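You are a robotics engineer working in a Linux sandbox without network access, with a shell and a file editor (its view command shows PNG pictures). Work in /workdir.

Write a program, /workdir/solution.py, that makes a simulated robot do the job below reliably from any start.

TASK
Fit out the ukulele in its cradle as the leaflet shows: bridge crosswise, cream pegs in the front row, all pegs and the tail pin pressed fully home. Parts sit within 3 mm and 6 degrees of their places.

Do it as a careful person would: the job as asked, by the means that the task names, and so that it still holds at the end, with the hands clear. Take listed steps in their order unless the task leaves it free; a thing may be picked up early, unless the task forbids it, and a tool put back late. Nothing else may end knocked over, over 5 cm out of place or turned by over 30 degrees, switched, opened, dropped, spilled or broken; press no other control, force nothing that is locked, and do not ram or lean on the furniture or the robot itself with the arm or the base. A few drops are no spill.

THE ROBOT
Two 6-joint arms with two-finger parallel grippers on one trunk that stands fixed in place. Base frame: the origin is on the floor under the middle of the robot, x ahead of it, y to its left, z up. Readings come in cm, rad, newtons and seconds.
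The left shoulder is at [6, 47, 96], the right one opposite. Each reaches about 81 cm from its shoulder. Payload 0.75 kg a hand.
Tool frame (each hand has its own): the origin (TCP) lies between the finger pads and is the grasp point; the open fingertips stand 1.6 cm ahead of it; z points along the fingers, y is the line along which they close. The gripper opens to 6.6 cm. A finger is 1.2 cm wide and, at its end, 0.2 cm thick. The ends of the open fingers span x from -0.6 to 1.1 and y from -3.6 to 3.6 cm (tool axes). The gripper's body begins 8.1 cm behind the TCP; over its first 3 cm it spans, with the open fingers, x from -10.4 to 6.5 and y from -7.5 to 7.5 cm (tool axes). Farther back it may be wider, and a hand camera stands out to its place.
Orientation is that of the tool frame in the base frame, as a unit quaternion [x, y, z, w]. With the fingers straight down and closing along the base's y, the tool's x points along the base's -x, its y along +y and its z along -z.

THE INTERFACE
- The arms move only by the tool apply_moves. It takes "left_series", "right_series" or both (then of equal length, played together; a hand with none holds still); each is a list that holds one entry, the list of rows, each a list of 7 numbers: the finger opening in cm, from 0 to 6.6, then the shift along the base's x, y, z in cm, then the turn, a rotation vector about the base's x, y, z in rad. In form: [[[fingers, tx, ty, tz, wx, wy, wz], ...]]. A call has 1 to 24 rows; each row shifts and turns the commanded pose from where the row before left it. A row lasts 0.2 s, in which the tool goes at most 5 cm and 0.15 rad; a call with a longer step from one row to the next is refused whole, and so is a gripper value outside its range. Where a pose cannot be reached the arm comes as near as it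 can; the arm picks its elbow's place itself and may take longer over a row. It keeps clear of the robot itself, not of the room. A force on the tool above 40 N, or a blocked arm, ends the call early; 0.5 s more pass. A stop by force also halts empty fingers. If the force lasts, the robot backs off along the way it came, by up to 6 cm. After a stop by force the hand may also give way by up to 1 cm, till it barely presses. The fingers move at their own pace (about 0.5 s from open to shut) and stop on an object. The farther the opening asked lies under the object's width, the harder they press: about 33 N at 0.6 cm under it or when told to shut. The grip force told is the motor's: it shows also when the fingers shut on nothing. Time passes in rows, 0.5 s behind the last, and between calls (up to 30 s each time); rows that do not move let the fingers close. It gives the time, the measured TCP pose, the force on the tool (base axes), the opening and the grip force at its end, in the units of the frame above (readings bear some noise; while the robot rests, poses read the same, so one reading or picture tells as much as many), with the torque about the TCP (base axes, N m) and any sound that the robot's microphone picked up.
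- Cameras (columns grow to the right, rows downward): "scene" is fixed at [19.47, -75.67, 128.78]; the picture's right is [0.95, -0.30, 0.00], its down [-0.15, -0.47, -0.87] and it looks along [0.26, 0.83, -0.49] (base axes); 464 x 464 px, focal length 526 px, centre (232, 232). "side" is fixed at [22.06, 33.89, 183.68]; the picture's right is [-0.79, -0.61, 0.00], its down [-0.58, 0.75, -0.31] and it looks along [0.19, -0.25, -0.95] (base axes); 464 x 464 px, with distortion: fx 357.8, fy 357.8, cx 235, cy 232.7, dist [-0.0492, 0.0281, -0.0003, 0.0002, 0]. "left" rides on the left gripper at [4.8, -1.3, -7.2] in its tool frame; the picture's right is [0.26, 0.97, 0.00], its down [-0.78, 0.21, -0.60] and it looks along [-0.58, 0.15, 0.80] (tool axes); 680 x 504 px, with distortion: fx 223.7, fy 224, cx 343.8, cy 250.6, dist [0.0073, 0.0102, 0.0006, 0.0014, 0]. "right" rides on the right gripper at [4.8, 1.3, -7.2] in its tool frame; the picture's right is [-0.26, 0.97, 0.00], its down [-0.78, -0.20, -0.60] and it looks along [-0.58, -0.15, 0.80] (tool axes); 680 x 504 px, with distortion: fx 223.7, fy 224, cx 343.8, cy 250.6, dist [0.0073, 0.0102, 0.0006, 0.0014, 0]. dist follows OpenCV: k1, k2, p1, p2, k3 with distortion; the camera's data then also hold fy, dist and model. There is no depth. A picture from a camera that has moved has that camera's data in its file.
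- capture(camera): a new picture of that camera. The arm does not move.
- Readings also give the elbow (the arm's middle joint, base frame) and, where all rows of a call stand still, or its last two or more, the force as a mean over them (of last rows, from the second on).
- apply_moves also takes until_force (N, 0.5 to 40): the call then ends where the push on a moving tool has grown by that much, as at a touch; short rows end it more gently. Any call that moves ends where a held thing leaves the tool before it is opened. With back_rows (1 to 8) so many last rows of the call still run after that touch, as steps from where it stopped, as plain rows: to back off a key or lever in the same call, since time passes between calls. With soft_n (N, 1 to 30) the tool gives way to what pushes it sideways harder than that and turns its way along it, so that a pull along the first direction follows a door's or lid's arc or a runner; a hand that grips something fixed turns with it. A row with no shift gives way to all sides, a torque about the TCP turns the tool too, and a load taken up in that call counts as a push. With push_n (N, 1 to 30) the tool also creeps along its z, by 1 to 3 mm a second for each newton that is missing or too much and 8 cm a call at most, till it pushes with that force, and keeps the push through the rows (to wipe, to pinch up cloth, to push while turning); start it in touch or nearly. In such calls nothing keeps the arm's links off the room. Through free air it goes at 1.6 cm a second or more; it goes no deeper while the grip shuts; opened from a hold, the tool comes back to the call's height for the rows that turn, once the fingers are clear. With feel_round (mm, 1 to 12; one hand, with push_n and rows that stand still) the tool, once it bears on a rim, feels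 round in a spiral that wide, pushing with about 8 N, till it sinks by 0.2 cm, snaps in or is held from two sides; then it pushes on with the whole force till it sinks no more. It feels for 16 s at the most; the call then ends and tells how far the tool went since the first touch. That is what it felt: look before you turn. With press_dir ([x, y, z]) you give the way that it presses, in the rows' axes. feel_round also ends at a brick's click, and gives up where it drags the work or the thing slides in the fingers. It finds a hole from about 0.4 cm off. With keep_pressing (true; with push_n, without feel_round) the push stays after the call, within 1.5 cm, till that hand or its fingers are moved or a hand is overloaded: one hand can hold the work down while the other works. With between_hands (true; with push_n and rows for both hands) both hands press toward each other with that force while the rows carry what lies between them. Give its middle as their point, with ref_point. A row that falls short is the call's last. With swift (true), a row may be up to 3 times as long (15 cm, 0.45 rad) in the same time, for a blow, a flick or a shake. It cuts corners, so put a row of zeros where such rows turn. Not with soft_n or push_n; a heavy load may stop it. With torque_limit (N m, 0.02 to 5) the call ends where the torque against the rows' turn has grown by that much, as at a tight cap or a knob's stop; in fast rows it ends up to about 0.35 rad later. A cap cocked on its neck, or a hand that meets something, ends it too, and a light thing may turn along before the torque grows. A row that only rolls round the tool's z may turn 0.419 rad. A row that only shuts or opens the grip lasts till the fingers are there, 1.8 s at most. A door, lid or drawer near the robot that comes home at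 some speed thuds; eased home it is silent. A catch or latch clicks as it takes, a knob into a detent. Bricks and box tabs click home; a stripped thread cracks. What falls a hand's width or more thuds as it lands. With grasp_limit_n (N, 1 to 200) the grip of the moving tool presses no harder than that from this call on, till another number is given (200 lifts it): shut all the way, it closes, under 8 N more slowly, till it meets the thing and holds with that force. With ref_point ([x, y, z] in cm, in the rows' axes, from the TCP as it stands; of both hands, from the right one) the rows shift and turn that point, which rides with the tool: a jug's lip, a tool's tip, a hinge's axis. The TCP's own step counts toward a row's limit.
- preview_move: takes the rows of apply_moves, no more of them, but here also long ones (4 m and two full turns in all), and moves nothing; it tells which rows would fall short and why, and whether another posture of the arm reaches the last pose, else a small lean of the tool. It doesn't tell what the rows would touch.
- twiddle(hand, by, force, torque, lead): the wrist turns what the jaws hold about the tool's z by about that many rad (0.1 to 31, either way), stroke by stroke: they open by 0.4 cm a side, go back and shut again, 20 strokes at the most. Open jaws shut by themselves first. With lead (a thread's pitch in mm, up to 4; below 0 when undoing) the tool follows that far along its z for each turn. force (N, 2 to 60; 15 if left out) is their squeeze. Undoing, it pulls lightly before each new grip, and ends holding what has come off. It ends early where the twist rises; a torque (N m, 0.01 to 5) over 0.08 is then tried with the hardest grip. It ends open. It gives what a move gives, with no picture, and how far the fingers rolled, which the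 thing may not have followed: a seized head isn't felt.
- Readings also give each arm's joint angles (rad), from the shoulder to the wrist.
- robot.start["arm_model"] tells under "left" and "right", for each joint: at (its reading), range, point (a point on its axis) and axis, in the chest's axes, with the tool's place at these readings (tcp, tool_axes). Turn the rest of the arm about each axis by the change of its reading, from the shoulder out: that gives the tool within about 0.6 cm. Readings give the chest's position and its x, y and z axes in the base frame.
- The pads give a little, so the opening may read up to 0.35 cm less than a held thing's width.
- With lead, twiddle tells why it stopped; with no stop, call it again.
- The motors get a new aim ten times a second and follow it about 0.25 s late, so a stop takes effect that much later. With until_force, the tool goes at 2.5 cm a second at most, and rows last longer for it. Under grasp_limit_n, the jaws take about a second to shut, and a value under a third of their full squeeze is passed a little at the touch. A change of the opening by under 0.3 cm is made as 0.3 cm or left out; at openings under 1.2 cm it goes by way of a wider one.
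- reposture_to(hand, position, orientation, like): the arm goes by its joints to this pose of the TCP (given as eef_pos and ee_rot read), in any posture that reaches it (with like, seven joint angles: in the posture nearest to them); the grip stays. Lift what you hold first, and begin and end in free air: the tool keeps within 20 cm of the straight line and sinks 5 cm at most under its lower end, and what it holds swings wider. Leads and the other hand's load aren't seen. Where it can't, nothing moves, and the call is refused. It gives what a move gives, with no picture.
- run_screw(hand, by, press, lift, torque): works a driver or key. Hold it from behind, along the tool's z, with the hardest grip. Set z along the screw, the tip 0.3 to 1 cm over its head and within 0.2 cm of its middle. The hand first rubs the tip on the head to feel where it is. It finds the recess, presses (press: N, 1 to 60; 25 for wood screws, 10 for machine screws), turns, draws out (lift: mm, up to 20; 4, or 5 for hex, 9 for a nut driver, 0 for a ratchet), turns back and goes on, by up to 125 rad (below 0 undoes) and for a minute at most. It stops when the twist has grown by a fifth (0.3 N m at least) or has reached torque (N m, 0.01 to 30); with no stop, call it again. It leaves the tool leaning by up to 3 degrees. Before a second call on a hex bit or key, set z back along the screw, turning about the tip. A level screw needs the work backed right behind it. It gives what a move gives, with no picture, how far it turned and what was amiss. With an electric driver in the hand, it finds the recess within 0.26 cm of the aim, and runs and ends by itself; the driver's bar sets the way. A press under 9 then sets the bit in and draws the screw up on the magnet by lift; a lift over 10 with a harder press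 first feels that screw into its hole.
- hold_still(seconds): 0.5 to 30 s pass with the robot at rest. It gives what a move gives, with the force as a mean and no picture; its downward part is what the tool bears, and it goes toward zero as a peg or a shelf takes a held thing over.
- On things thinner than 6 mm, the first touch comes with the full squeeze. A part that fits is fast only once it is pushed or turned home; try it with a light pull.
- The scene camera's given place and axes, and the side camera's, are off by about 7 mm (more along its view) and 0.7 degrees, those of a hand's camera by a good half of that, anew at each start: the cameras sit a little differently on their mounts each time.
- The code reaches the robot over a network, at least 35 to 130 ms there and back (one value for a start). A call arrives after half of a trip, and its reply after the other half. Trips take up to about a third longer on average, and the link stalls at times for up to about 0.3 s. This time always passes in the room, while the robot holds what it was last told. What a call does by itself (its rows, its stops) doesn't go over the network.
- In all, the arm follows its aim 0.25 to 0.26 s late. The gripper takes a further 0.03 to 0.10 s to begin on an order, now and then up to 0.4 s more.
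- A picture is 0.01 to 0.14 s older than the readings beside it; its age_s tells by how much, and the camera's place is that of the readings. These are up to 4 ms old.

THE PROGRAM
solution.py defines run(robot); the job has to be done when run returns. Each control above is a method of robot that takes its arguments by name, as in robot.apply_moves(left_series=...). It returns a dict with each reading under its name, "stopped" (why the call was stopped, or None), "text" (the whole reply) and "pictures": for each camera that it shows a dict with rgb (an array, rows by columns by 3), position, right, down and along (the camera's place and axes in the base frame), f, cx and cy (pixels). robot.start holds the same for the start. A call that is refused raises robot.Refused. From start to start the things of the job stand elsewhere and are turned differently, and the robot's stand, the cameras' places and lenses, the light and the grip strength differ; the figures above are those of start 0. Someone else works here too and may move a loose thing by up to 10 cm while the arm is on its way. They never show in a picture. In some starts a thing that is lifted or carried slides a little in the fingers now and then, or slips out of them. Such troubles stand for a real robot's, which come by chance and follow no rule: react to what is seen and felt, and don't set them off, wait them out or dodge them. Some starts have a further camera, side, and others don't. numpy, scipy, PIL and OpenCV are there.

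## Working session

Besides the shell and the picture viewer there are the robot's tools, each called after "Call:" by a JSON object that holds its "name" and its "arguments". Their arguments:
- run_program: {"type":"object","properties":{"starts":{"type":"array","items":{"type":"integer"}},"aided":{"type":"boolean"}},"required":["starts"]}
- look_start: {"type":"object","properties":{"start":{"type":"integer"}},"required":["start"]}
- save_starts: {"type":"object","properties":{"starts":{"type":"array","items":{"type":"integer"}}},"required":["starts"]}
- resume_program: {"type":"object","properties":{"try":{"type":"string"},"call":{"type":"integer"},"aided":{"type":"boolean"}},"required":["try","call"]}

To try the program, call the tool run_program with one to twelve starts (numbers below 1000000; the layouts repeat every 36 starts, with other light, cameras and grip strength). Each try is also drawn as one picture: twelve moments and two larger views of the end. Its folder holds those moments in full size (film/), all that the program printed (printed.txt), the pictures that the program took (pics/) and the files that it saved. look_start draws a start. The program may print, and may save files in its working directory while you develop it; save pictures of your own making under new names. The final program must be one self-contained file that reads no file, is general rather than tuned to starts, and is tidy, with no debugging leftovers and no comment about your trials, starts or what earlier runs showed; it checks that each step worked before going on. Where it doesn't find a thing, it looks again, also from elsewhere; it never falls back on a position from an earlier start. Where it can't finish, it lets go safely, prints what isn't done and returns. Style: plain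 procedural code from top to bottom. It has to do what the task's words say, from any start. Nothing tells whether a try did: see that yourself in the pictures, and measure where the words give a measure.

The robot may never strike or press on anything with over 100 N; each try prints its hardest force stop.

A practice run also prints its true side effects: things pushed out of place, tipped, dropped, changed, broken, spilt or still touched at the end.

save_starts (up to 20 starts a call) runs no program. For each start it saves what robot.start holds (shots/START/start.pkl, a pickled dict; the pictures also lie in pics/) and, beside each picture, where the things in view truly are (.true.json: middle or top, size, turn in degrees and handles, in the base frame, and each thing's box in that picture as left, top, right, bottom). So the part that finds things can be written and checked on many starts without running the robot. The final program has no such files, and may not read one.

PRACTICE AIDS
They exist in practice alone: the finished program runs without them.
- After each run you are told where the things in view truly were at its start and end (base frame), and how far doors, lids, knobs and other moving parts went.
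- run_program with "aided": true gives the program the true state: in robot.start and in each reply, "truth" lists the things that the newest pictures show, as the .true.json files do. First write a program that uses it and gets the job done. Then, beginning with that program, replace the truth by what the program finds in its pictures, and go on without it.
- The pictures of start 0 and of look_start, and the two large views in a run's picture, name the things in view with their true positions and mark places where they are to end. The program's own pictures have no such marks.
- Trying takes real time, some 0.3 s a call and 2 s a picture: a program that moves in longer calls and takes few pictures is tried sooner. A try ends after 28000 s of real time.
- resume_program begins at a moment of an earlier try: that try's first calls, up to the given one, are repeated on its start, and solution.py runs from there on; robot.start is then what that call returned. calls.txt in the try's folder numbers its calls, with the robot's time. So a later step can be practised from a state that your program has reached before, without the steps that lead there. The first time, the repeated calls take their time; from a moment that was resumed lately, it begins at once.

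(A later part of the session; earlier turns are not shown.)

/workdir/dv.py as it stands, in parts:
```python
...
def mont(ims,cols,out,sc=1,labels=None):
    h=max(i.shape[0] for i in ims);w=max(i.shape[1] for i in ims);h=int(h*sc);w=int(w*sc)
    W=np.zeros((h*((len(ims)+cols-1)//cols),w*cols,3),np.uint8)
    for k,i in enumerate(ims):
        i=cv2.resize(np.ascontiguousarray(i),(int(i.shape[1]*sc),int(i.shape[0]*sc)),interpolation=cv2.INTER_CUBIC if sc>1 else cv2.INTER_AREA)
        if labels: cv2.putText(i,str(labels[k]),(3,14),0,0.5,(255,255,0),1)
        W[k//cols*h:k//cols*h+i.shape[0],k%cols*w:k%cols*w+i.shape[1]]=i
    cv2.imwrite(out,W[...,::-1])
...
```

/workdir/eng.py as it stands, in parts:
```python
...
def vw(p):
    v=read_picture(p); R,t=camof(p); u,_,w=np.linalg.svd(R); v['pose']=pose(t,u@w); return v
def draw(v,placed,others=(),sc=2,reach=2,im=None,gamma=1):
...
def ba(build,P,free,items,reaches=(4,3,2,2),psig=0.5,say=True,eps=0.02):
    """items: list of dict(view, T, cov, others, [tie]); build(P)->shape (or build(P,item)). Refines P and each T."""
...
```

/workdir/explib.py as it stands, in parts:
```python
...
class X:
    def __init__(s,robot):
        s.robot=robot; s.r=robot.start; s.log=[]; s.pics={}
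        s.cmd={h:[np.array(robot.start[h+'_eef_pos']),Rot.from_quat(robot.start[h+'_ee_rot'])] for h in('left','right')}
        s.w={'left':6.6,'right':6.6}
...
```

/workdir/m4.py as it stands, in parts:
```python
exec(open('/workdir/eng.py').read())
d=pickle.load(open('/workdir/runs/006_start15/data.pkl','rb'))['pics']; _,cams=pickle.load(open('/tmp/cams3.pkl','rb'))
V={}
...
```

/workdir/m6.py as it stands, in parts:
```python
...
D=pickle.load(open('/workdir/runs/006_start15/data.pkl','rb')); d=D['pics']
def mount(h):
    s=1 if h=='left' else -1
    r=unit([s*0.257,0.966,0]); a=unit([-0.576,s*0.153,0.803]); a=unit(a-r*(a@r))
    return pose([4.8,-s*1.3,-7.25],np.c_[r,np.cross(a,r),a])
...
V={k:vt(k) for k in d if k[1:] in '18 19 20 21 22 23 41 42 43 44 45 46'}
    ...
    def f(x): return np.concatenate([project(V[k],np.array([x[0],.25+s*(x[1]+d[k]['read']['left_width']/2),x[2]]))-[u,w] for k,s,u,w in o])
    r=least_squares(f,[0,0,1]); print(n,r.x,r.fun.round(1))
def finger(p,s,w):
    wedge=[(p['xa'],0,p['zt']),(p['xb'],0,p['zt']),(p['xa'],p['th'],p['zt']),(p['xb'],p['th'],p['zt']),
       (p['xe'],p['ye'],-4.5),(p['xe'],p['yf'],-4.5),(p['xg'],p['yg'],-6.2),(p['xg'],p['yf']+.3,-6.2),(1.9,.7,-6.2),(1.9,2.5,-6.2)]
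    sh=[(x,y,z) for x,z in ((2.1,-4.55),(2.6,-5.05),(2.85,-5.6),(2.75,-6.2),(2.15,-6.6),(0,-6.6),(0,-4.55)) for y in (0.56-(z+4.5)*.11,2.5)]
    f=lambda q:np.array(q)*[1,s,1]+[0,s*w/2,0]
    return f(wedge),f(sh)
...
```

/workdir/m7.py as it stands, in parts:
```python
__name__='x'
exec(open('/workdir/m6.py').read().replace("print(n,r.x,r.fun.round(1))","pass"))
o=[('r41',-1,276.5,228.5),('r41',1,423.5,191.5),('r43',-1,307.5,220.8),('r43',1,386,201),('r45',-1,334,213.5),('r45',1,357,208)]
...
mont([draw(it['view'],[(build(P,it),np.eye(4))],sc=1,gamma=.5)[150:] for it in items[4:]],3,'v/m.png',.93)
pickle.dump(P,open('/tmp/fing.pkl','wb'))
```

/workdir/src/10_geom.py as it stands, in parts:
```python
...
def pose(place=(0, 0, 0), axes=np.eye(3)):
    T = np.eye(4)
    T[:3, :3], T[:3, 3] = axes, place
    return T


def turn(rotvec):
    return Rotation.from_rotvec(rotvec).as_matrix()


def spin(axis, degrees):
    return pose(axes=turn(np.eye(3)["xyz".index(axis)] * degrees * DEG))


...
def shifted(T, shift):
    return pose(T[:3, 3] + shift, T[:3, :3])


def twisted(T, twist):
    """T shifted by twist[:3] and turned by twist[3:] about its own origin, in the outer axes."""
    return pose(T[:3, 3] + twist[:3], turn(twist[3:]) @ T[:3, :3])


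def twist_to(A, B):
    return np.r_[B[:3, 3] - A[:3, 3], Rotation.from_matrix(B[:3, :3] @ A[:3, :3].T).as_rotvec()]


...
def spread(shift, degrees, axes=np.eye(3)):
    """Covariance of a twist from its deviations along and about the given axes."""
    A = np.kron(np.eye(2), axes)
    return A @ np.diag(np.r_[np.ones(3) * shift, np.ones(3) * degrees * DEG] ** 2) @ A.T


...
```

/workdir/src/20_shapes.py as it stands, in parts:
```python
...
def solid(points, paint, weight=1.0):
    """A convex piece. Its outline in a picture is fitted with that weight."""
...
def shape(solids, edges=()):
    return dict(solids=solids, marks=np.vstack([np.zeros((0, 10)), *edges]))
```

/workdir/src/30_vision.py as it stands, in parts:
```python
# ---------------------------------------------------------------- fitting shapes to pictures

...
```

View /workdir/v/m.png

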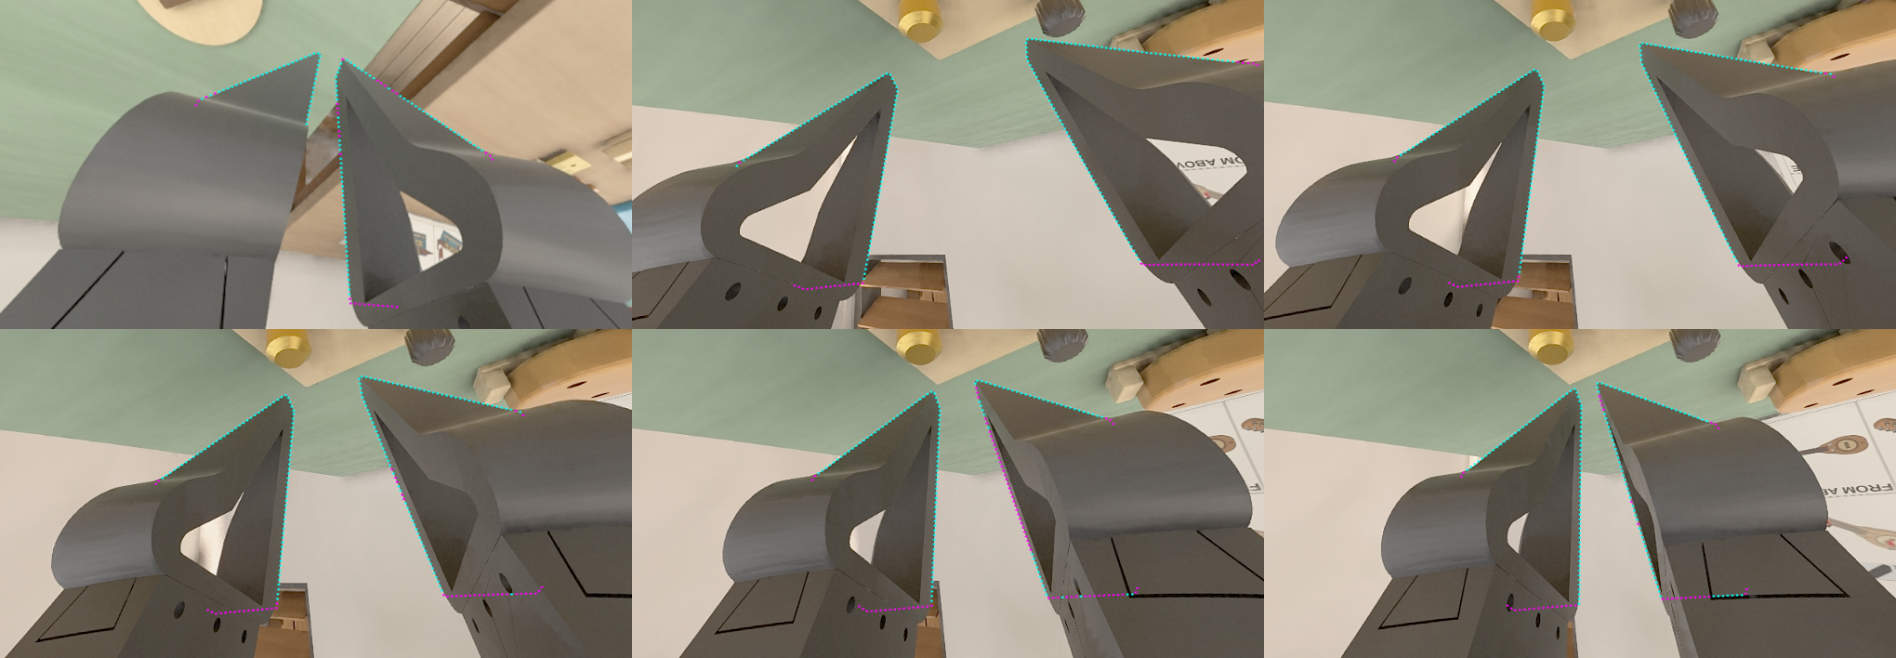

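```bash
cd /workdir; cat > m8.py <<'E'
__name__='x'
exec(open('/workdir/m6.py').read().replace("print(n,r.x,r.fun.round(1))","pass").replace("(p['xb'],0,p['zt'])","(p['xb'],0,p['zb'])").replace("(p['xb'],p['th'],p['zt'])","(p['xb'],p['th'],p['zb'])"))
P=pickle.load(open('/tmp/fing.pkl','rb')); P['zb']=P['zt']
items=[dict(view=V[k],T=np.eye(4),cov=spread(.001,.001),h=d[k]['hand'],w=d[k]['read'][d[k]['hand']+'_width']) for k in V if k not in('l23','r46')]
P=ba(build,P,[k for k in P if k not in ('ye','l0','l2','l4')],items,reaches=(3,2,2),psig=.3)
pickle.dump(P,open('/tmp/fing2.pkl','wb'))
so=[]
for s in(-1,1):
    a,b=finger(P,s,6.6); so+=[solid(a,'black',1),solid(b,'black',0)]
F=shape(so); out=[];ims=[]
for n in range(40):
    st=pickle.load(open(f'shots/{n}/start.pkl','rb'))
    for h in('left','right'):
        v=vw(st['pictures'][h]); T=pose(st[h+'_eef_pos'],Rotation.from_quat(st[h+'_ee_rot']).as_matrix()); given=twist_to(mount(h),inv(T)@v['pose']); v['pose']=mount(h)
        v['table']=np.log([105.0, 125.0, 96.0]).astype(np.float32)
        f=fit(v,F,pose([-.3,0,.5]),spread(.4,.5),blurs=(16,10,6,3),reaches=(8,5,3,2))
        tw=twist_to(mount(h),inv(f['pose'])@mount(h))
        out.append(np.r_[tw[:3],tw[3:]/DEG,f['share'],h=='left',given[:3],given[3:]/DEG])
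        if n<6: ims.append(draw(v,[(F,f['pose'])],sc=1,gamma=.5)[150:])
out=np.array(out); print(out[:24].round(2)); g=out[:,6]>.6; print(g.sum())
for l in(1,0): m=g&(out[:,7]==l); print(out[m].mean(0),out[m].std(0))
mont(ims,4,'v/m.png',.7)
E
python3 m8.py
```

```text
reach 3 mad 0.128 4465
reach 2 mad 0.123 4367
reach 2 mad 0.122 4375
xa=1.172(0.010), xb=0.165(0.008), zt=0.855(0.023), th=0.180(0.016), xe=2.235(0.005), yf=2.547(0.011), xg=-2.355(0.009), yg=0.707(0.003), l1=0.264(0.006), l3=-0.011(0.035), l5=-0.093(0.027), r0=-0.729(0.005), r1=0.251(0.007), r2=0.762(0.009), r3=-0.043(0.036), r4=0.078(0.055), r5=-0.095(0.035), zb=0.834(0.028)
[[ 0.61  0.08 -0.47  0.13 -0.08 -0.1   0.77  1.   -0.02  0.04  0.01 -0.04 -0.08  0.01]
 [ 0.81  0.18 -0.95  0.18 -0.31  0.27  0.79  0.    0.09  0.02 -0.06  0.08  0.03 -0.12]
 [-0.34 -0.36 -0.33 -0.68 -0.08 -1.47  0.56  1.   -0.01  0.06 -0.02 -0.07  0.07  0.08]
 [ 0.41 -0.55 -0.91  0.22  0.28  0.3   0.79  0.    0.08 -0.02 -0.04 -0.    0.04 -0.09]
 [ 0.38  0.19 -0.94 -0.15 -0.51 -0.3   0.72  1.    0.1  -0.01 -0.01 -0.05  0.02 -0.05]
 [ 0.19  0.06 -0.44  0.08 -0.03 -0.25  0.8   0.    0.03 -0.04 -0.04  0.09 -0.03 -0.08]
 [-0.11  0.1  -0.41  0.02 -0.43 -0.09  0.79  1.    0.08 -0.04 -0.01  0.01  0.01  0.19]
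 [ 0.57  0.26 -0.89  0.12  0.08  0.17  0.75  0.    0.02 -0.02 -0.05  0.03 -0.07  0.12]
 [ 0.42  0.23 -0.57 -0.61  0.22  0.11  0.77  1.   -0.05 -0.02  0.01 -0.02 -0.09  0.05]
 [-0.03 -0.11 -0.02  0.4   0.01  0.13  0.58  0.    0.    0.   -0.08 -0.01 -0.07 -0.1 ]
 [-0.04 -0.09 -0.57  0.19 -0.32 -0.22  0.74  1.   -0.04 -0.01  0.   -0.08  0.03  0.08]
 [ 0.71 -0.01 -0.6   0.43 -0.37  0.69  0.78  0.    0.04 -0.02 -0.07 -0.06 -0.   -0.07]
 [ 0.42 -0.2  -0.35 -0.14 -0.43 -1.55  0.56  1.    0.06 -0.05  0.    0.08 -0.06 -0.08]
 [ 0.91  0.09 -1.05 -0.28  0.05  0.17  0.73  0.   -0.03 -0.02 -0.07  0.11 -0.01 -0.19]
 [ 0.12 -0.14 -0.77  0.05 -0.1  -0.44  0.77  1.   -0.04  0.   -0.01 -0.04  0.03  0.05]
 [-0.23  0.29 -0.54  0.13 -0.05 -0.12  0.76  0.    0.02 -0.02 -0.07 -0.15 -0.05 -0.09]
 [ 0.04 -0.3  -0.82 -0.3  -0.23  0.01  0.76  1.    0.08  0.06 -0.01 -0.04 -0.01  0.04]
 [ 0.61 -0.35 -1.08  0.13  0.03  0.18  0.75  0.    0.05 -0.06 -0.05  0.05 -0.06 -0.07]
 [ 0.18 -0.13 -0.66 -0.42  0.02  0.56  0.75  1.    0.06 -0.02 -0.01  0.02 -0.03  0.1 ]
 [ 0.81  0.07 -1.15  0.95 -0.14  1.74  0.61  0.    0.02 -0.02 -0.07 -0.04 -0.06 -0.1 ]
 [ 0.16 -0.1  -0.47 -0.06  0.26 -0.11  0.77  1.    0.06  0.12 -0.02 -0.01 -0.06  0.08]
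 [ 0.96  0.26 -1.44 -0.14  0.25  0.37  0.77  0.   -0.   -0.07  0.03 -0.04 -0.14  0.06]
 [ 0.92  0.22 -0.84  0.07  0.12  0.02  0.38  1.   -0.02 -0.06 -0.01 -0.08 -0.    0.07]
 [ 0.52 -0.16 -1.17 -0.22 -0.07  0.01  0.74  0.   -0.01  0.02 -0.07 -0.11 -0.08 -0.02]]
65
[ 0.284  0.022 -0.653 -0.064 -0.08  -0.102  0.761  1.     0.017  0.018 -0.006 -0.026 -0.022  0.053] [0.273 0.208 0.355 0.26  0.237 0.299 0.034 0.    0.067 0.051 0.017 0.042 0.057 0.068]
[ 0.383  0.036 -0.745  0.118 -0.097  0.126  0.763  0.     0.026 -0.017 -0.057  0.019 -0.027 -0.064] [0.312 0.252 0.37  0.222 0.218 0.397 0.041 0.    0.03  0.027 0.022 0.081 0.072 0.067]
```

View /workdir/v/m.png

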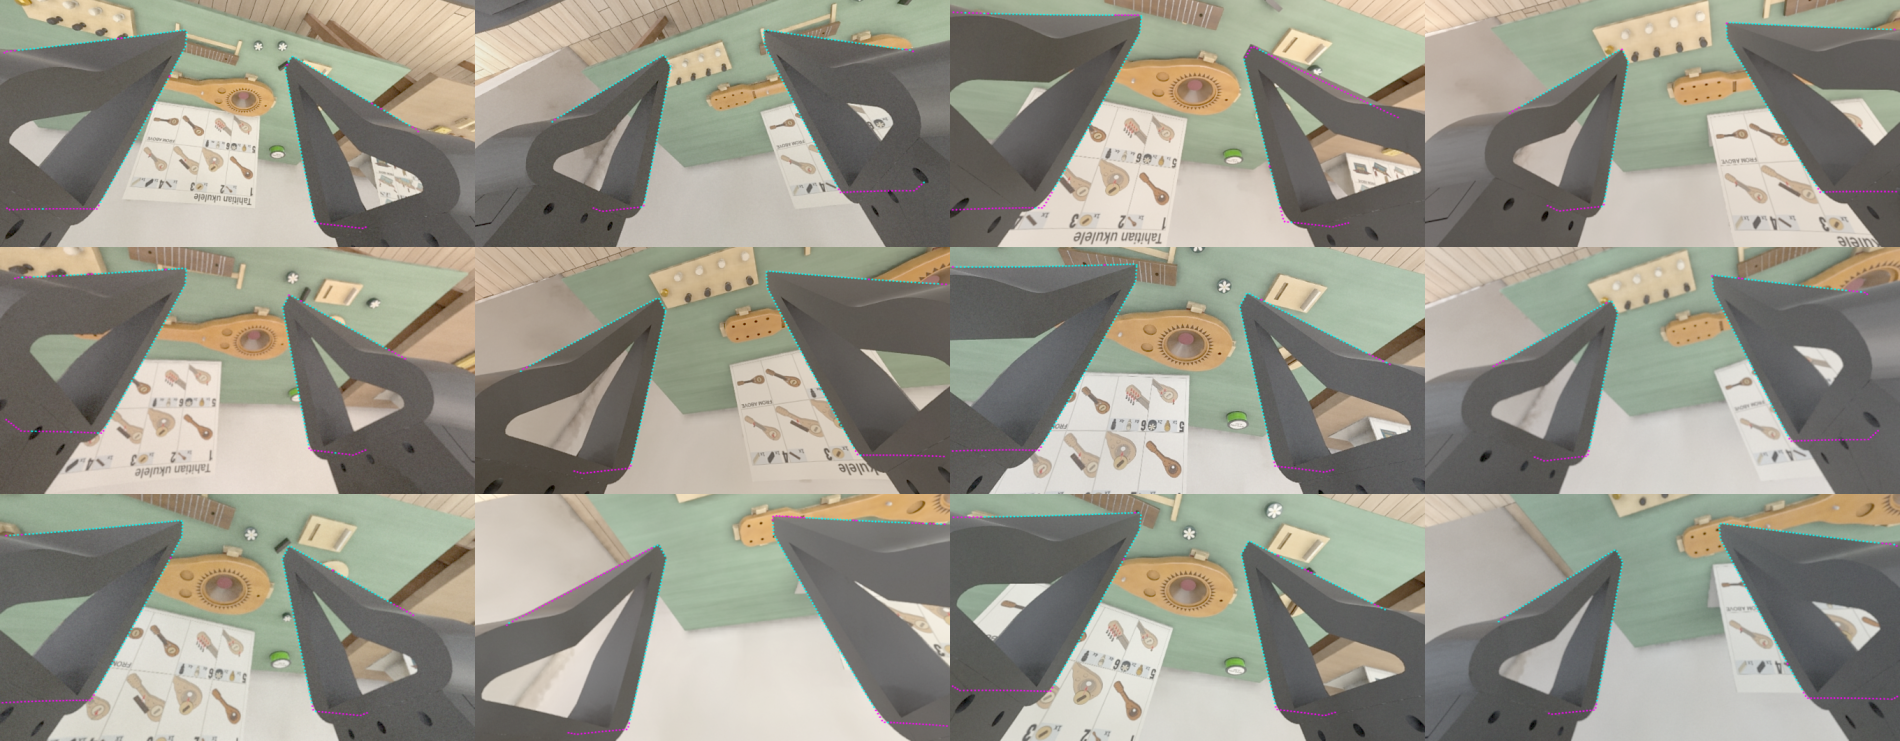

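```bash
cd /workdir; cat > t.py <<'E'
__name__='x'
exec(open('/workdir/m6.py').read().replace("print(n,r.x,r.fun.round(1))","pass"))
P=pickle.load(open('/tmp/fing2.pkl','rb')); _,cams=pickle.load(open('/tmp/cams3.pkl','rb'))
M=D['model']; print(M['left'])
def fk(h,q):
    m=M[h]; T=np.eye(4); js=m['joints'] if 'joints' in m else None
    for j,x in zip(js,q):
        R=turn(np.array(j['axis'])*(x-j['at'])); p=np.array(j['point']); T=T@pose(p-R@p,R)
    return pose([0,0,96])@T@pose(m['tcp'],np.array(m['tool_axes']).T)
for h in('left','right'):
    C=mount(h); T=twisted(C,np.array([P[h[0]+str(i)] for i in range(6)])*[1,1,1,.02,.02,.02])@inv(C)
    mnt=pose([-.33,0,.75])@inv(T)@C; print(h,mnt[:3,3])
    rows=[]
    for k in cams:
        if k[0]!=h[0]: continue
        r=d[k]['read']; Tr=pose(r[h+'_eef_pos'],Rotation.from_quat(r[h+'_ee_rot']).as_matrix()); Tt=shifted(cams[k],[0,0,-.2])@inv(mnt)
        tw=twist_to(Tr,Tt); q=np.array(r[h+'_joint angles']); rows.append((q,Tr,Tt))
        print(k,q.round(2),tw[:3].round(2),(tw[3:]/DEG).round(1),'tool',(Tr[:3,:3].T@tw[:3]).round(2),(Tr[:3,:3].T@tw[3:]/DEG).round(1))
    pickle.dump(rows,open(f'/tmp/rows_{h}.pkl','wb'))
E
python3 t.py
```

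```text
{'at': [1.11527, 0.70948, 0.0, 0.55117, -0.00105, 1.89787, 1.113], 'range': [[-3.05433, 3.05433], [-1.81514, 1.22173], [0.0, 0.0], [0.03491, 3.10669], [-3.05433, 3.05433], [-1.8326, 2.19911], [-3.05433, 3.05433]], 'point': [[6.0, 47.0, -4.81], [6.0, 47.0, 0.0], [6.0, 47.0, 0.0], [16.58, 25.39, 18.88], [24.96, 8.29, 24.99], [29.15, -0.26, 28.04], [29.08, -0.1, 17.57]], 'axis': [[0.0, 0.0, -1.0], [0.898, 0.4399, 0.0], [0.0, 0.0, 0.0], [0.898, 0.4399, 0.0], [-0.4189, 0.8552, -0.3053], [0.8979, 0.4402, 0.001], [0.0065, -0.0155, 0.9999]], 'slides': [False, False, False, False, False, False, False], 'tcp': [29.03, 0.05, 8.07], 'tool_axes': [[-1.0, 0.0011, 0.0058], [0.0012, 0.9999, 0.0155], [-0.0058, 0.0155, -0.9999]]}
left [ 4.674 -1.564 -6.669]
l00 [0.67 0.81 0.   0.76 0.01 1.57 0.66] [-0.33 -0.23  0.06] [-4.6  0.2  3.3] tool [ 0.33 -0.23 -0.06] [ 4.7  0.2 -3.2]
l01 [0.68 1.17 0.   0.22 0.01 1.75 0.68] [ 0.47 -0.76  1.16] [-5.7 -1.1  2.8] tool [-0.47 -0.77 -1.16] [ 5.7 -1.1 -2.7]
l02 [ 0.68  0.86  0.    0.78  0.03  1.39 -0.02] [-0.2  -0.15  0.26] [-4.7  0.5  3.4] tool [ 0.03 -0.25 -0.25] [ 3.5 -2.7 -3.7]
l03 [ 0.72  1.13  0.    0.24  0.16  1.57 -0.57] [ 0.47 -0.67  1.88] [-5.8 -0.6  2.9] tool [-1.22  0.23 -1.63] [ 0.2 -5.8 -2.9]
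l04 [ 0.78  0.97  0.    0.67  0.13  1.14 -0.22] [-0.2   0.15  0.19] [-4.3  1.8  3.6] tool [ 0.15 -0.09 -0.26] [ 2.4 -2.7 -4.7]
l05 [ 0.78  0.79  0.    1.12 -0.04  1.09  0.34] [-0.2  -0.21  0.17] [-4.5  0.7  4.3] tool [ 0.07 -0.28 -0.17] [ 3.7 -1.4 -4.8]
l06 [ 0.76  0.75  0.    0.96 -0.    1.48  1.19] [-0.37 -0.35  0.05] [-4.4  0.5  3.5] tool [ 0.48 -0.16 -0.05] [ 3.9  2.5 -3.3]
l07 [ 0.73  0.99  0.    0.67  0.42  1.18 -0.85] [0.18 0.05 0.79] [-4.2  1.6  4.2] tool [-0.36  0.14 -0.72] [-0.2 -4.3 -4.4]
l08 [ 0.94  0.68  0.    1.33 -0.24  0.9   0.8 ] [-0.37 -0.15  0.08] [-4.7  1.5  4. ] tool [ 0.27 -0.25 -0.17] [ 3.5  0.2 -5.3]
right [ 5.2    1.051 -7.261]
r24 [0.26 0.48 0.   1.43 0.   1.23 0.26] [-0.14 -0.02  0.  ] [ 1.4  0.6 -2.7] tool [ 0.14 -0.02 -0.  ] [-1.4  0.6  2.7]
r25 [0.22 0.57 0.   1.48 0.   1.09 0.22] [-0.07 -0.05  0.  ] [ 1.4  0.5 -2.9] tool [ 0.07 -0.05 -0.  ] [-1.4  0.5  2.9]
r26 [ 0.18  0.49  0.    1.76  0.21  0.72 -0.66] [ 0.1  -0.06  0.01] [ 1.6  1.1 -2.9] tool [-0.04 -0.11  0.  ] [-1.3 -0.2  3.3]
r27 [ 0.33  0.54  0.    1.52  0.18  0.99 -0.98] [ 0.01 -0.04  0.04] [ 1.5  1.  -2.6] tool [ 0.03 -0.02 -0.05] [-1.  -1.1  2.8]
r28 [ 0.49  0.58  0.    1.37 -0.02  1.02  0.15] [ 0.07 -0.18 -0.04] [ 1.4  1.6 -2.6] tool [ 0.   -0.19  0.04] [-1.4  1.   2.9]
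r29 [ 0.56  0.62  0.    1.31  0.21  0.92 -0.59] [ 0.16 -0.17  0.08] [ 1.3  2.1 -2.3] tool [ 0.03 -0.22 -0.1 ] [-1.5 -0.1  3. ]
r30 [ 0.56  0.76  0.    1.08  0.42  1.1  -1.17] [ 0.17 -0.11  0.2 ] [ 1.1  2.3 -2. ] tool [ 0.01 -0.17 -0.23] [-1.2 -1.1  2.8]
r31 [ 0.27  0.39  0.    1.91 -0.42  0.65  1.1 ] [-0.08 -0.37 -0.2 ] [ 1.5 -0.2 -3.1] tool [-0.04 -0.36  0.23] [-0.3  0.7  3.4]
r32 [ 0.44  0.39  0.    2.05 -0.57  0.25  0.79] [ 0.21 -0.56 -0.17] [ 1.4  1.  -3.4] tool [-0.02 -0.59  0.21] [0.3 0.8 3.7]
```

```bash
cd /workdir; cat > src/15_kinematics.py <<'E'
# ---------------------------------------------------------------- arm kinematics

TURNING = [0, 1, 3, 4, 5, 6]
WRIST_AXES = np.array([[0.0, 0.0, 1.0], [0.0, 1.0, 0.0], [-1.0, 0.0, 0.0]])


def about(axis, angles):
    return turn(np.multiply.outer(angles, np.eye(3)[axis]))


def links_of(start, hand):
    """Lengths and joint limits of an arm, from the robot's own model."""
    model = start["arm_model"][hand]
    points, at = np.array(model["point"]), np.array(model["at"])
    upper = points[3] - points[1]
    return dict(shoulder=points[1] + start["chest position"], upper=np.linalg.norm(upper),
                rest=np.arctan2(upper[2], np.hypot(*upper[:2])) + at[1], fore=np.linalg.norm(points[5] - points[3]),
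                hand=np.linalg.norm(model["tcp"] - points[5]), sense=model["axis"][0][2], limits=np.array(model["range"])[TURNING])


def skeleton(links, q):
    """The tool's pose, and a point and the direction of each joint's axis."""
    s = links["sense"]
    waist = about(2, s * q[0])
    fore = waist @ about(1, q[1] + q[2] - np.pi / 2) @ about(0, s * q[3])
    hand = fore @ about(1, q[4]) @ about(0, s * q[5])
    elbow = links["shoulder"] + links["upper"] * (waist @ about(1, q[1] - links["rest"]))[:, 0]
    wrist = elbow + links["fore"] * fore[:, 0]
    points = np.array([links["shoulder"], links["shoulder"], elbow, wrist, wrist, wrist])
    axes = np.array([s * UP, waist[:, 1], waist[:, 1], s * fore[:, 0], fore[:, 1], s * hand[:, 0]])
    return pose(wrist + links["hand"] * hand[:, 0], hand @ WRIST_AXES), points, axes


def tool_at(links, q):
    return skeleton(links, q)[0]


def joints_for(links, T):
    """Joint angles, elbow up, for one tool pose or a stack of them. Out of reach the elbow comes out straight."""
    s, a, b = links["sense"], links["upper"], links["fore"]
    wrist = T[..., :3, 3] - links["hand"] * T[..., :3, 2] - links["shoulder"]
    far = np.linalg.norm(wrist, axis=-1)
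    bearing, rise = np.arctan2(wrist[..., 1], wrist[..., 0]), np.arcsin(wrist[..., 2] / far)
    upper = rise + np.arccos(np.clip((a * a + far * far - b * b) / (2 * a * far), -1, 1))
    fore = rise - np.arccos(np.clip((b * b + far * far - a * a) / (2 * b * far), -1, 1))
    M = np.swapaxes(about(2, bearing) @ about(1, -fore), -1, -2) @ T[..., :3, :3] @ WRIST_AXES.T
    shoulder = links["rest"] - upper
    return np.stack([s * bearing, shoulder, np.pi / 2 - fore - shoulder, s * np.arctan2(M[..., 1, 0], -M[..., 2, 0]),
                     np.arccos(np.clip(M[..., 0, 0], -1, 1)), s * np.arctan2(M[..., 0, 1], M[..., 0, 2])], -1)


E
cat > t.py <<'E'
exec(open('/workdir/eng.py').read())
D=pickle.load(open('/workdir/runs/006_start15/data.pkl','rb')); st=pickle.load(open('shots/15/start.pkl','rb'))
L={h:links_of(st,h) for h in('left','right')}; print(L)
prev={h:np.array(st[h+'_joint angles'])[TURNING] for h in L}
for h,p,q,r in D['log']:
    qr=np.array(r[h+'_joint angles'])[TURNING]; Tr=pose(r[h+'_eef_pos'],Rotation.from_quat(r[h+'_ee_rot']).as_matrix())
    qa=joints_for(L[h],pose(p,Rotation.from_quat(q).as_matrix())); T,pts,ax=skeleton(L[h],qr)
    tau=(np.cross(ax,T[:3,3]-pts)/100)@r[h+'_contact_force']+ax@r[h+'_torque']
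    print(h[0],qr.round(2),'mv',((qr-prev[h])/DEG).round(0),'lag',((qa-qr)/DEG).round(2),'tau',tau.round(2),abs((joints_for(L[h],Tr)-qr)/DEG).max().round(2)); prev[h]=qr
E
python3 t.py | cut -c1-215 | sed 's/  */ /g'
```

```text
{'left': {'shoulder': array([ 5.99, 46.99, 95.98]), 'upper': np.float64(30.58403014646696), 'rest': np.float64(1.3748060006317955), 'fore': np.float64(29.99721653753895), 'hand': np.float64(19.972766458355235), 'sen
 [-1.815, 1.222],
 [ 0.035, 3.107],
 [-3.054, 3.054],
 [-1.833, 2.199],
 [-3.054, 3.054]])}, 'right': {'shoulder': array([ 5.99, -47.01, 95.98]), 'upper': np.float64(30.585725428702847), 'rest': np.float64(1.3749689992933916), 'fore': np.float64(30.002406570140334), 'hand': np.
 [-1.815, 1.222],
 [ 0.035, 3.107],
 [-3.054, 3.054],
 [-1.833, 2.199],
 [-3.054, 3.054]])}}
r [-0.09 -0.1 1.87 0. 1.37 -0.09] mv [-21. 3. 14. 0. -18. -21.] lag [ 0.05 0.14 1.21 -0.11 -0.91 0.05] tau [ 0.03 -1.72 -2.18 -0.05 -0.15 0.03] 0.09
l [0.81 0.3 1.44 0.01 1.42 0.46] mv [-18. -23. 51. 1. -27. -38.] lag [ 0.53 -0.67 0.55 -0.57 -1.16 0.64] tau [-0.05 -0.41 -5.42 -0.08 -3.63 0.01] 0.13
l [0.67 0.81 0.76 0.01 1.57 0.66] mv [ -8. 29. -39. 0. 8. 12.] lag [ 0.1 1.29 -1.92 -0.69 0.6 0.38] tau [ 0.5 4.26 7.47 0.21 5.53 -0.02] 0.11
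l [0.68 1.17 0.22 0.01 1.75 0.68] mv [ 1. 21. -31. 0. 10. 1.] lag [ 0.65 2.39 -1.38 -0.69 -0.92 0.48] tau [-0.65 -0.35 -0.14 -0.2 0.07 -0.02] 1.38
l [ 0.68 0.86 0.78 0.03 1.39 -0.02] mv [ -0. -18. 32. 1. -21. -41.] lag [ 0.75 3.92 -8.76 -1.43 1.63 0.97] tau [ 0.25 4.23 2.34 -0.09 0.39 0. ] 0.14
l [ 0.72 1.13 0.24 0.16 1.57 -0.57] mv [ 2. 15. -31. 8. 11. -31.] lag [ 1. 3.56 -2.58 0.02 -1.59 -4.36] tau [ 0.34 -0.85 -0.02 0.01 0.73 0.05] 1.67
l [ 0.78 0.97 0.67 0.13 1.14 -0.22] mv [ 3. -9. 24. -2. -25. 20.] lag [ 1.03 13.63 -27.04 -1.27 9.79 -2.36] tau [-0.22 3.52 4.23 -0.14 2.95 0.03] 0.07
l [ 0.78 0.79 1.12 -0.04 1.09 0.34] mv [ -0. -10. 26. -10. -3. 32.] lag [ 0.78 3.74 -7.06 -0.72 1.29 -3.36] tau [-0.16 -0.9 -5.99 -0. -4.9 0.05] 0.11
l [ 0.76 0.75 0.96 -0. 1.48 1.19] mv [-1. -2. -9. 2. 22. 49.] lag [ 0.89 3.84 -7.74 0.17 0.78 -3.86] tau [ 0.47 4.33 3.2 0.02 0.52 -0.05] 0.16
l [ 0.73 0.99 0.67 0.42 1.18 -0.85] mv [ -1. 14. -17. 24. -18. -117.] lag [ 0.98 15.23 -26.99 -1.68 9.16 0.37] tau [ 2.46 2.47 5.28 -0.19 4.8 -0.02] 0.08
l [ 0.94 0.68 1.33 -0.24 0.9 0.8 ] mv [ 12. -18. 38. -38. -16. 94.] lag [ 0.78 3.92 -6.51 -0.35 0.46 -4.08] tau [ 0.55 0.88 -3.39 0.01 -3.07 0.04] 0.08
l [0.27 0.47 1.7 0. 1. 0.36] mv [-38. -12. 21. 14. 6. -25.] lag [ 2.32 3.69 -3.6 -0.11 -1.66 -2.49] tau [ 0.01 2.29 2.96 -0.17 0.82 -0.06] 0.16
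l [ 0.43 0.43 1.95 -0.5 0.7 1.58] mv [ 9. -2. 14. -29. -18. 70.] lag [ 2.67 4.38 -3.63 -1.61 -1.01 -0.3 ] tau [ 0.14 -0.07 -3.54 -0.37 -1.67 0.07] 0.1
l [ 0.25 0.44 1.84 0.16 0.74 -0.65] mv [ -10. 1. -6. 38. 2. -128.] lag [ 2.73 5.02 -3.79 -0.45 -2.46 -1.89] tau [ 0.55 1.16 5.02 -0.17 2.46 -0.04] 0.06
l [ 0.65 0.28 2.05 -0. 0.83 0.74] mv [ 23. -10. 12. -9. 5. 80.] lag [ 2.18 4.73 -3.91 0.11 -1.93 -2.64] tau [-0.45 0.09 -4.22 -0.12 -2.95 0.02] 0.27
l [ 0.56 0.15 2.49 1.44 0.16 -1.62] mv [ -5. -7. 25. 82. -39. -135.] lag [ 3.31 6.55 -3.22 34.86 -0.97 -37.16] tau [-0.27 0.02 -3.5 0.07 -0.3 -0.14] 0.23
l [ 0.98 0.4 2.04 2.52 -0.97 -0.79] mv [ 24. 14. -26. 62. -65. 48.] lag [ 0.6 6.4 -5.84 -179.84 110.72 176.58] tau [-0.95 0.69 4.28 0.65 -1.93 -0.09] 180.03
l [ 0.98 0.64 1.48 3.04 -1.02 -2.6 ] mv [ 0. 14. -32. 30. -3. -104.] lag [ 0.27 10.05 -14.65 -174.01 121.92 165.51] tau [ 0.44 1.52 5.74 -1.11 -3.3 -0.68] 179.99
l [ 1.2 0.59 1.76 2.35 -0.82 -1.16] mv [ 13. -3. 16. -39. 12. 83.] lag [ -0.53 6.27 -9.07 -176.35 91.39 163.8 ] tau [ 0.36 -0.94 -3.05 -0.5 1.66 0.07] 180.11
l [ 1.03 0.64 1.37 3.04 -0.92 -2.9 ] mv [ -10. 3. -22. 39. -6. -100.] lag [ -0.23 11.71 -18.29 -173.92 114.01 164.81] tau [ 0.43 1.82 6.05 -0.77 -3.56 -0.58] 180.09
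l [ 0.72 0.1 1.77 3.04 -1.27 -2.55] mv [-18. -31. 23. -0. -20. 20.] lag [ 0.89 5.82 -5.13 -174.01 144.99 167.84] tau [ 0.43 -0.59 -4.88 -1.13 3.34 -0.29] 180.11
l [ 0.16 0.33 1.82 3.04 -0.98 -2.72] mv [-32. 13. 3. 0. 17. -10.] lag [ 2.97 6.25 -5.31 -174.01 112.49 168.15] tau [ 0.55 1.42 5.22 -0.93 -3.16 -0.63] 180.09
l [ 0.16 0.33 1.81 3.04 -0.98 -2.73] mv [-0. 0. -1. 0. 0. -0.] lag [ 3.08 5.85 -4.8 -174.01 112.49 168.55] tau [ 0.43 1.03 4.85 -1.04 -2.5 -0.64] 180.08
l [ 0.16 0.33 1.81 3.04 -0.98 -2.73] mv [ 0. 0. -0. 0. -0. 0.] lag [ 3.08 5.85 -4.68 -174.01 112.55 168.55] tau [ 0.69 1.38 4.8 -0.95 -2.35 -0.66] 180.07
l [ 0.16 0.33 1.81 3.04 -0.99 -2.73] mv [ 0. 0. -0. 0. -0. 0.] lag [ 3.08 5.85 -4.57 -174.01 112.66 168.55] tau [ 0.36 1.33 4.65 -1.09 -2.24 -0.67] 180.07
l [ 0.16 0.33 1.8 3.04 -0.99 -2.73] mv [ 0. 0. -0. 0. -0. 0.] lag [ 3.08 5.85 -4.51 -174.01 112.78 168.55] tau [ 0.79 1.15 4.39 -0.92 -2.12 -0.66] 179.89
l [ 0.16 0.34 1.8 3.04 -0.98 -2.73] mv [0. 0. 0. 0. 0. 0.] lag [ 3.08 5.73 -4.51 -174.01 112.37 168.55] tau [ 0.26 -0.09 2.09 -1.32 -1.21 -0.73] 179.97
l [ 0.47 -0.09 1.9 3.04 -1.36 -2.44] mv [ 18. -24. 5. 0. -22. 17.] lag [ 2.53 4.3 -2.39 -174.01 152.19 169.49] tau [ 0.01 2.76 3.05 -1.14 -0.02 -0.27] 180.11
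r [0.26 0.48 1.43 0. 1.23 0.26] mv [ 20. 34. -25. 0. -8. 20.] lag [-0.1 0.16 -0.57 -0.11 0.21 -0.1 ] tau [-0.08 2.37 6.23 0.06 3.45 0.02] 0.08
r [0.22 0.57 1.48 0. 1.09 0.22] mv [-2. 5. 3. 0. -8. -2.] lag [-0.36 0.78 -0.64 -0.11 0.18 -0.36] tau [ 0.27 -2.77 -2.71 0.19 -0.64 0.06] 0.14
r [ 0.18 0.49 1.76 0.21 0.72 -0.66] mv [ -2. -5. 16. 12. -21. -50.] lag [ 0.05 -1.5 -0.37 -0.51 -0.22 0.42] tau [ 0.1 -0.36 -4.98 0.29 -2.72 -0.01] 0.13
r [ 0.33 0.54 1.52 0.18 0.99 -0.98] mv [ 8. 3. -14. -2. 16. -18.] lag [ 0.57 0.8 -1.59 -0.85 -0. 0.79] tau [ 0.37 1.56 5.68 -0.22 3.26 0.04] 0.16
r [ 0.49 0.58 1.37 -0.02 1.02 0.15] mv [ 10. 3. -8. -11. 1. 65.] lag [ 0.27 0.73 -1.87 -0.52 0.91 0.85] tau [-0.62 1.38 5.55 -0.1 3.43 0.01] 0.12
r [ 0.56 0.62 1.31 0.21 0.92 -0.59] mv [ 4. 2. -3. 13. -5. -42.] lag [ 0.26 -0.05 -0.81 -0.64 0. 0.61] tau [ 0.64 0.73 3.52 -0.15 2.58 -0.03] 0.08
r [ 0.56 0.76 1.08 0.42 1.1 -1.17] mv [ -0. 8. -13. 12. 10. -33.] lag [-0.08 0.25 -1.72 -0.62 0.64 0.5 ] tau [ 2.15 2.33 6.4 -0.53 4.47 -0.04] 0.17
r [ 0.27 0.39 1.91 -0.42 0.65 1.1 ] mv [-16. -21. 47. -48. -26. 130.] lag [-0.28 -0.25 -0.51 0.29 -0.02 0.05] tau [-0.06 0.76 1.13 0.18 0.2 0.02] 0.07
r [ 0.44 0.39 2.05 -0.57 0.25 0.79] mv [ 9. -0. 8. -9. -23. -18.] lag [-0.26 -0.57 -0.89 2.23 -0.01 -2.64] tau [-0.06 0.69 -2.31 0. -0.82 0.13] 0.45
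r [ 0.76 0.52 1.66 -0.01 0.97 0.76] mv [ 18. 8. -23. 32. 41. -2.] lag [-0.16 0.74 -1.49 0.52 0.43 -0.28] tau [-0.53 1.99 5.63 -0.3 2.85 -0.08] 0.06
r [ 0.75 0.5 1.72 0.12 0.81 -0.56] mv [ -0. -1. 3. 8. -9. -75.] lag [ 0.1 -1.59 -0.44 -0.84 -0.05 0.99] tau [ 0.35 0.51 -3.35 0.12 -2.32 -0.05] 0.16
r [ 0.56 0.44 1.99 0.53 0.63 -1.44] mv [-11. -3. 15. 23. -10. -50.] lag [ 0.2 -1.32 -0.11 -0.31 -1.07 0.82] tau [-0.47 0.35 -4.58 0.49 -2.38 -0. ] 0.11
r [0.13 0.06 2.24 0.01 0.86 0.12] mv [-25. -22. 15. -30. 13. 89.] lag [ 0.22 -0.18 -0.79 -0.52 0.15 0.79] tau [ 0.4 0.76 -1.85 0.29 -1.73 0.03] 0.17
r [ 0.33 -0.02 2.64 -0.78 0.19 1.09] mv [ 12. -5. 23. -45. -38. 55.] lag [ 1.78 1.95 1.02 -24.91 -1.56 26.2 ] tau [-0.23 -0.68 -3.37 -0.16 -0.75 0.05] 0.31
r [ 0.04 0.04 2.61 -1.27 0.34 1.92] mv [-16. 4. -2. -28. 9. 48.] lag [ 1.26 2.26 0.12 -9.37 0.87 11. ] tau [-0.5 0.61 4.15 0.5 0.63 -0.03] 0.07
r [-0.23 0.03 2.7 -3.03 0.12 3.04] mv [ -16. -1. 5. -101. -13. 64.] lag [ -12.65 2.4 1.24 302.56 11.78 -326. ] tau [ 1.09 0.96 -2.63 -0.45 0.92 -0.38] 0.16
r [-0.22 0.03 2.7 -3.06 0.12 3.04] mv [ 1. 0. 0. -2. -0. -0.] lag [ 1.46 9.74 -24.34 205.51 36.13 -287.82] tau [ 0.93 1.18 -1.77 -0.34 0.68 -0.29] 0.89
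r [-0.2 0.02 2.7 -2.8 0.1 2.83] mv [ 1. -0. 0. 15. -1. -12.] lag [ 6.49 1.76 -40.33 160.43 57.28 -166.94] tau [ 0.9 2.05 1.17 -0.11 -0.72 -0.08] 0.11
r [-0.24 0.14 2.63 -3.05 0.16 3.05] mv [ -2. 7. -4. -14. 4. 13.] lag [ -0.44 22.69 -57.67 174.81 46.82 -188.72] tau [ 0.32 -0.52 2.82 0.02 -1.14 0.04] 0.19
r [-0.24 0.14 2.63 -3.08 0.16 3.05] mv [-0. 0. -0. -1. 0. 0.] lag [ -0.33 22.57 -57.55 176.3 46.7 -188.72] tau [ 1.17 -0.19 1.92 -0.3 -0.8 -0.21] 0.27
r [-0.24 0.14 2.63 -3.08 0.17 3.05] mv [ 0. 0. 0. -0. 0. 0.] lag [ -0.33 22.57 -57.55 176.41 46.59 -188.72] tau [ 0.76 -0.49 1.34 -0.27 -0.62 -0.22] 0.86
r [-0.24 0.14 2.63 -3.08 0.17 3.05] mv [ 0. 0. -0. 0. 0. 0.] lag [ -0.33 22.46 -57.44 176.41 46.19 -188.83] tau [ 0.85 -1.08 0.61 -0.3 -0.3 -0.24] 0.15
r [-0.24 0.14 2.63 -3.08 0.17 3.05] mv [-0. 0. 0. 0. 0. -0.] lag [ -0.21 22.46 -57.44 176.41 46.19 -188.72] tau [ 0.93 -1.26 1.03 -0.34 -0.3 -0.27] 0.1
r [-0.24 0.14 2.63 -3.08 0.17 3.05] mv [0. 0. 0. 0. 0. 0.] lag [ -0.21 22.46 -57.44 176.41 46.19 -188.72] tau [ 0.53 -0.34 0.47 -0.27 -0.04 -0.25] 0.11
r [ 0.44 -0.44 2.59 -0.58 0.68 1.08] mv [ 39. -34. -2. 143. 29. -113.] lag [-22.55 34.56 -48.66 33.12 32.19 -58.93] tau [-0.13 2.19 2.91 0.28 0.28 -0.1 ] 0.11
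```

```bash
cd /workdir; cat > e2.py <<'E'
import pickle
def run(robot):
    h='right'; L=links_of(robot.start,h); log=[]
    def rd(r,tag):
        q=np.array(r[h+'_joint angles'])[TURNING]; log.append((tag,aim.copy(),q,r['time'],r[h+'_contact_force'],r[h+'_torque'],r[h+'_eef_pos'],r['stopped'])); return q
    def go(qs,tag,w=0,**kw):
        nonlocal aim
        rows=[]
        for q in qs:
            rows.append([w,*twist_to(tool_at(L,aim),tool_at(L,q))]); aim=np.array(q)
        for i in range(0,len(rows),24): r=robot.apply_moves(right_series=[rows[i:i+24]],**kw)
        return rd(r,tag)
    def line(q1,n): return [aim+(q1-aim)*(k+1)/n for k in range(n)]
    T=pose([50,-58,88],spin('y',170)[:3,:3]); aim=joints_for(L,T)
    r=robot.reposture_to(hand=h,position=T[:3,3].tolist(),orientation=Rotation.from_matrix(T[:3,:3]).as_quat().tolist()); print(r['text']); rd(r,'repo')
    for j in range(6):
        for s in (1,-1):
            go(line(aim+s*np.eye(6)[j]*5*DEG,6),f'j{j} {s}')
            for t in (.5,.5,1,2,4): rd(robot.hold_still(seconds=t),'hold')
    for n in (2,4,12):
        for s in (1,-1): go(line(aim+s*np.array([1,1,-1,1,1,1])*4*DEG,n),f'all n{n} {s}')
    for x,z in ((45,90),(55,88),(62,86),(50,84)):
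        for s in (1,-1):
            q=joints_for(L,pose([x,-58,z],spin('y',170)[:3,:3])); d=s*np.array([1,1,-1,1,1,1])*3.5*DEG
            go(line(q-d,12),'pre'); go(line(q,6),f'at {x} {s}')
    for z in np.arange(78,66.9,-1.):
        go(line(joints_for(L,pose([50,-58,z],spin('y',170)[:3,:3])),4),f'z{z}')
        if log[-1][-1]: break
    go(line(joints_for(L,pose([50,-58,86],spin('y',170)[:3,:3])),12),'up')
    go(line(joints_for(L,pose([50,-58,76],spin('y',170)[:3,:3])),12),'down')
    r=robot.apply_moves(right_series=[[[0,0,0,0,0,0,0]]*20],push_n=20,press_dir=[0,0,-1]); print(r['text']); rd(r,'push')
    rd(robot.hold_still(seconds=1),'hold')
    go(line(joints_for(L,pose([50,-58,86],spin('y',170)[:3,:3])),12),'up')
    go(line(joints_for(L,pose([50,-58,80],spin('y',170)[:3,:3])),12),'down')
    r=robot.reposture_to(hand=h,position=[50,-58,82],orientation=Rotation.from_matrix(T[:3,:3]).as_quat().tolist()); aim=joints_for(L,pose([50,-58,82],T[:3,:3])); rd(r,'repo')
    go(line(joints_for(L,pose([50,-58,86],spin('y',170)[:3,:3])),12),'up')
    go(line(joints_for(L,pose([50,-58,80],spin('y',170)[:3,:3])),12),'down')
    pickle.dump((L,log),open('log.pkl','wb'))
E
cat src/0*.py src/1*.py e2.py > solution.py
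```

```text
(no output)
```

Call:
{"name": "run_program", "arguments": {"starts": [3]}}

```text
start 3: the program ran to its end; ended at 233 s after 109 calls; force stops 1, the hardest at 45 N; side effects: none; picture: runs/007_start3/film.png
truly, at the start (base frame, cm): round soundboard middle [55.8, 35.8, 74.9], turned 69.0 degrees; cream bone saddle middle [39.0, 28.5, 75.4], turned -90.0 degrees; black string nut middle [43.5, 18.9, 74.9], turned -2.0 degrees; dark fretboard middle [42.5, -8.1, 75.1], turned -83.0 degrees; shell medallion middle [35.0, 4.2, 74.7], turned -10.0 degrees; shell medallion middle [40.9, 11.4, 74.7], turned -102.0 degrees; cream tuning peg middle [37.0, -30.5, 76.3], turned -90.0 degrees; cream tuning peg middle [37.0, -35.5, 76.3], turned -90.0 degrees; cream tuning peg middle [37.0, -40.5, 76.3], turned -90.0 degrees; cream tuning peg middle [37.0, -45.5, 76.3], turned -90.0 degrees; black tuning peg middle [42.5, -30.5, 76.3], turned -90.0 degrees; black tuning peg middle [42.5, -35.5, 76.3], turned -90.0 degrees; black tuning peg middle [42.5, -40.5, 76.3], turned -90.0 degrees; black tuning peg middle [42.5, -45.5, 76.3], turned -90.0 degrees; brass tail pin middle [39.7, -50.5, 76.0], turned -90.0 degrees; ukulele body middle [56.0, -10.7, 76.9], turned -90.0 degrees
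truly, at the end (base frame, cm): round soundboard middle [55.8, 35.8, 74.9], turned 69.0 degrees; cream bone saddle middle [39.0, 28.5, 75.4], turned -90.0 degrees; black string nut middle [43.5, 18.9, 74.9], turned -2.0 degrees; dark fretboard middle [42.5, -8.1, 75.1], turned -83.0 degrees; shell medallion middle [35.0, 4.2, 74.7], turned -10.0 degrees; shell medallion middle [40.9, 11.4, 74.7], turned -102.0 degrees; cream tuning peg middle [37.0, -30.5, 76.3], turned -90.0 degrees; cream tuning peg middle [37.0, -35.5, 76.3], turned -90.0 degrees; cream tuning peg middle [37.0, -40.5, 76.3], turned -90.0 degrees; cream tuning peg middle [37.0, -45.5, 76.3], turned -90.0 degrees; black tuning peg middle [42.5, -30.5, 76.3], turned -90.0 degrees; black tuning peg middle [42.5, -35.5, 76.3], turned -90.0 degrees; black tuning peg middle [42.5, -40.5, 76.3], turned -90.0 degrees; black tuning peg middle [42.5, -45.5, 76.3], turned -90.0 degrees; brass tail pin middle [39.7, -50.5, 76.0], turned -90.0 degrees; ukulele body middle [56.0, -10.7, 76.9], turned -90.0 degrees
time: 1.6
left_eef_pos: [35.24, 3.24, 96.61]
left_ee_rot: [0.001, 1.0, 0.004, -0.004]
left_contact_force: [7.3, -11.8, 5.3]
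left_torque: [0.28, 0.18, -0.01]
left_width: 6.59
left_grip_force: 0.0
left_joint angles: [0.981, 0.649, 0.0, 0.911, 0.002, 1.593, 0.979]
left_elbow: [18.71, 27.99, 116.3]
right_eef_pos: [49.4, -57.67, 87.46]
right_ee_rot: [0.0, 0.997, 0.002, 0.076]
right_contact_force: [-13.6, 4.0, 2.0]
right_torque: [0.16, 0.37, -0.02]
right_width: 6.59
right_grip_force: 0.0
right_joint angles: [-0.26, 0.347, 0.0, 1.747, 0.052, 0.902, -0.29]
right_elbow: [21.3, -51.11, 122.21]
chest position: [0.01, -0.01, 95.99]
chest axes: [[1.0, 0.0, 0.0], [0.0, 1.0, 0.0], [0.0, 0.0, 1.0]]
time: 218.6
left_eef_pos: [35.22, 3.3, 96.71]
left_ee_rot: [0.001, 1.0, 0.008, -0.005]
left_contact_force: [0.5, -0.5, -0.1]
left_mean force: [-0.17, 0.06, 0.08]
left_torque: [0.01, -0.02, -0.01]
left_width: 6.59
left_grip_force: 0.2
left_joint angles: [0.981, 0.653, 0.0, 0.901, 0.0, 1.607, 0.979]
left_elbow: [18.8, 27.88, 116.2]
right_eef_pos: [50.23, -58.11, 75.69]
right_ee_rot: [0.0, 0.996, -0.002, 0.092]
right_contact_force: [-9.5, 3.1, 25.1]
right_mean force: [-6.34, 1.79, 20.37]
right_torque: [0.12, 0.77, 0.04]
right_width: 0.0
right_grip_force: 0.1
right_joint angles: [-0.265, 0.597, 0.0, 1.803, 0.084, 0.565, -0.333]
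right_elbow: [26.99, -52.7, 117.51]
right joints allow a turn about the tool's z of: [3.316, -2.618]
chest position: [-0.05, 0.05, 96.0]
chest axes: [[1.0, 0.0, 0.0007], [0.0, 1.0, -0.0006], [-0.0007, 0.0006, 1.0]]
stops so far: 1, the hardest at 45 N
```

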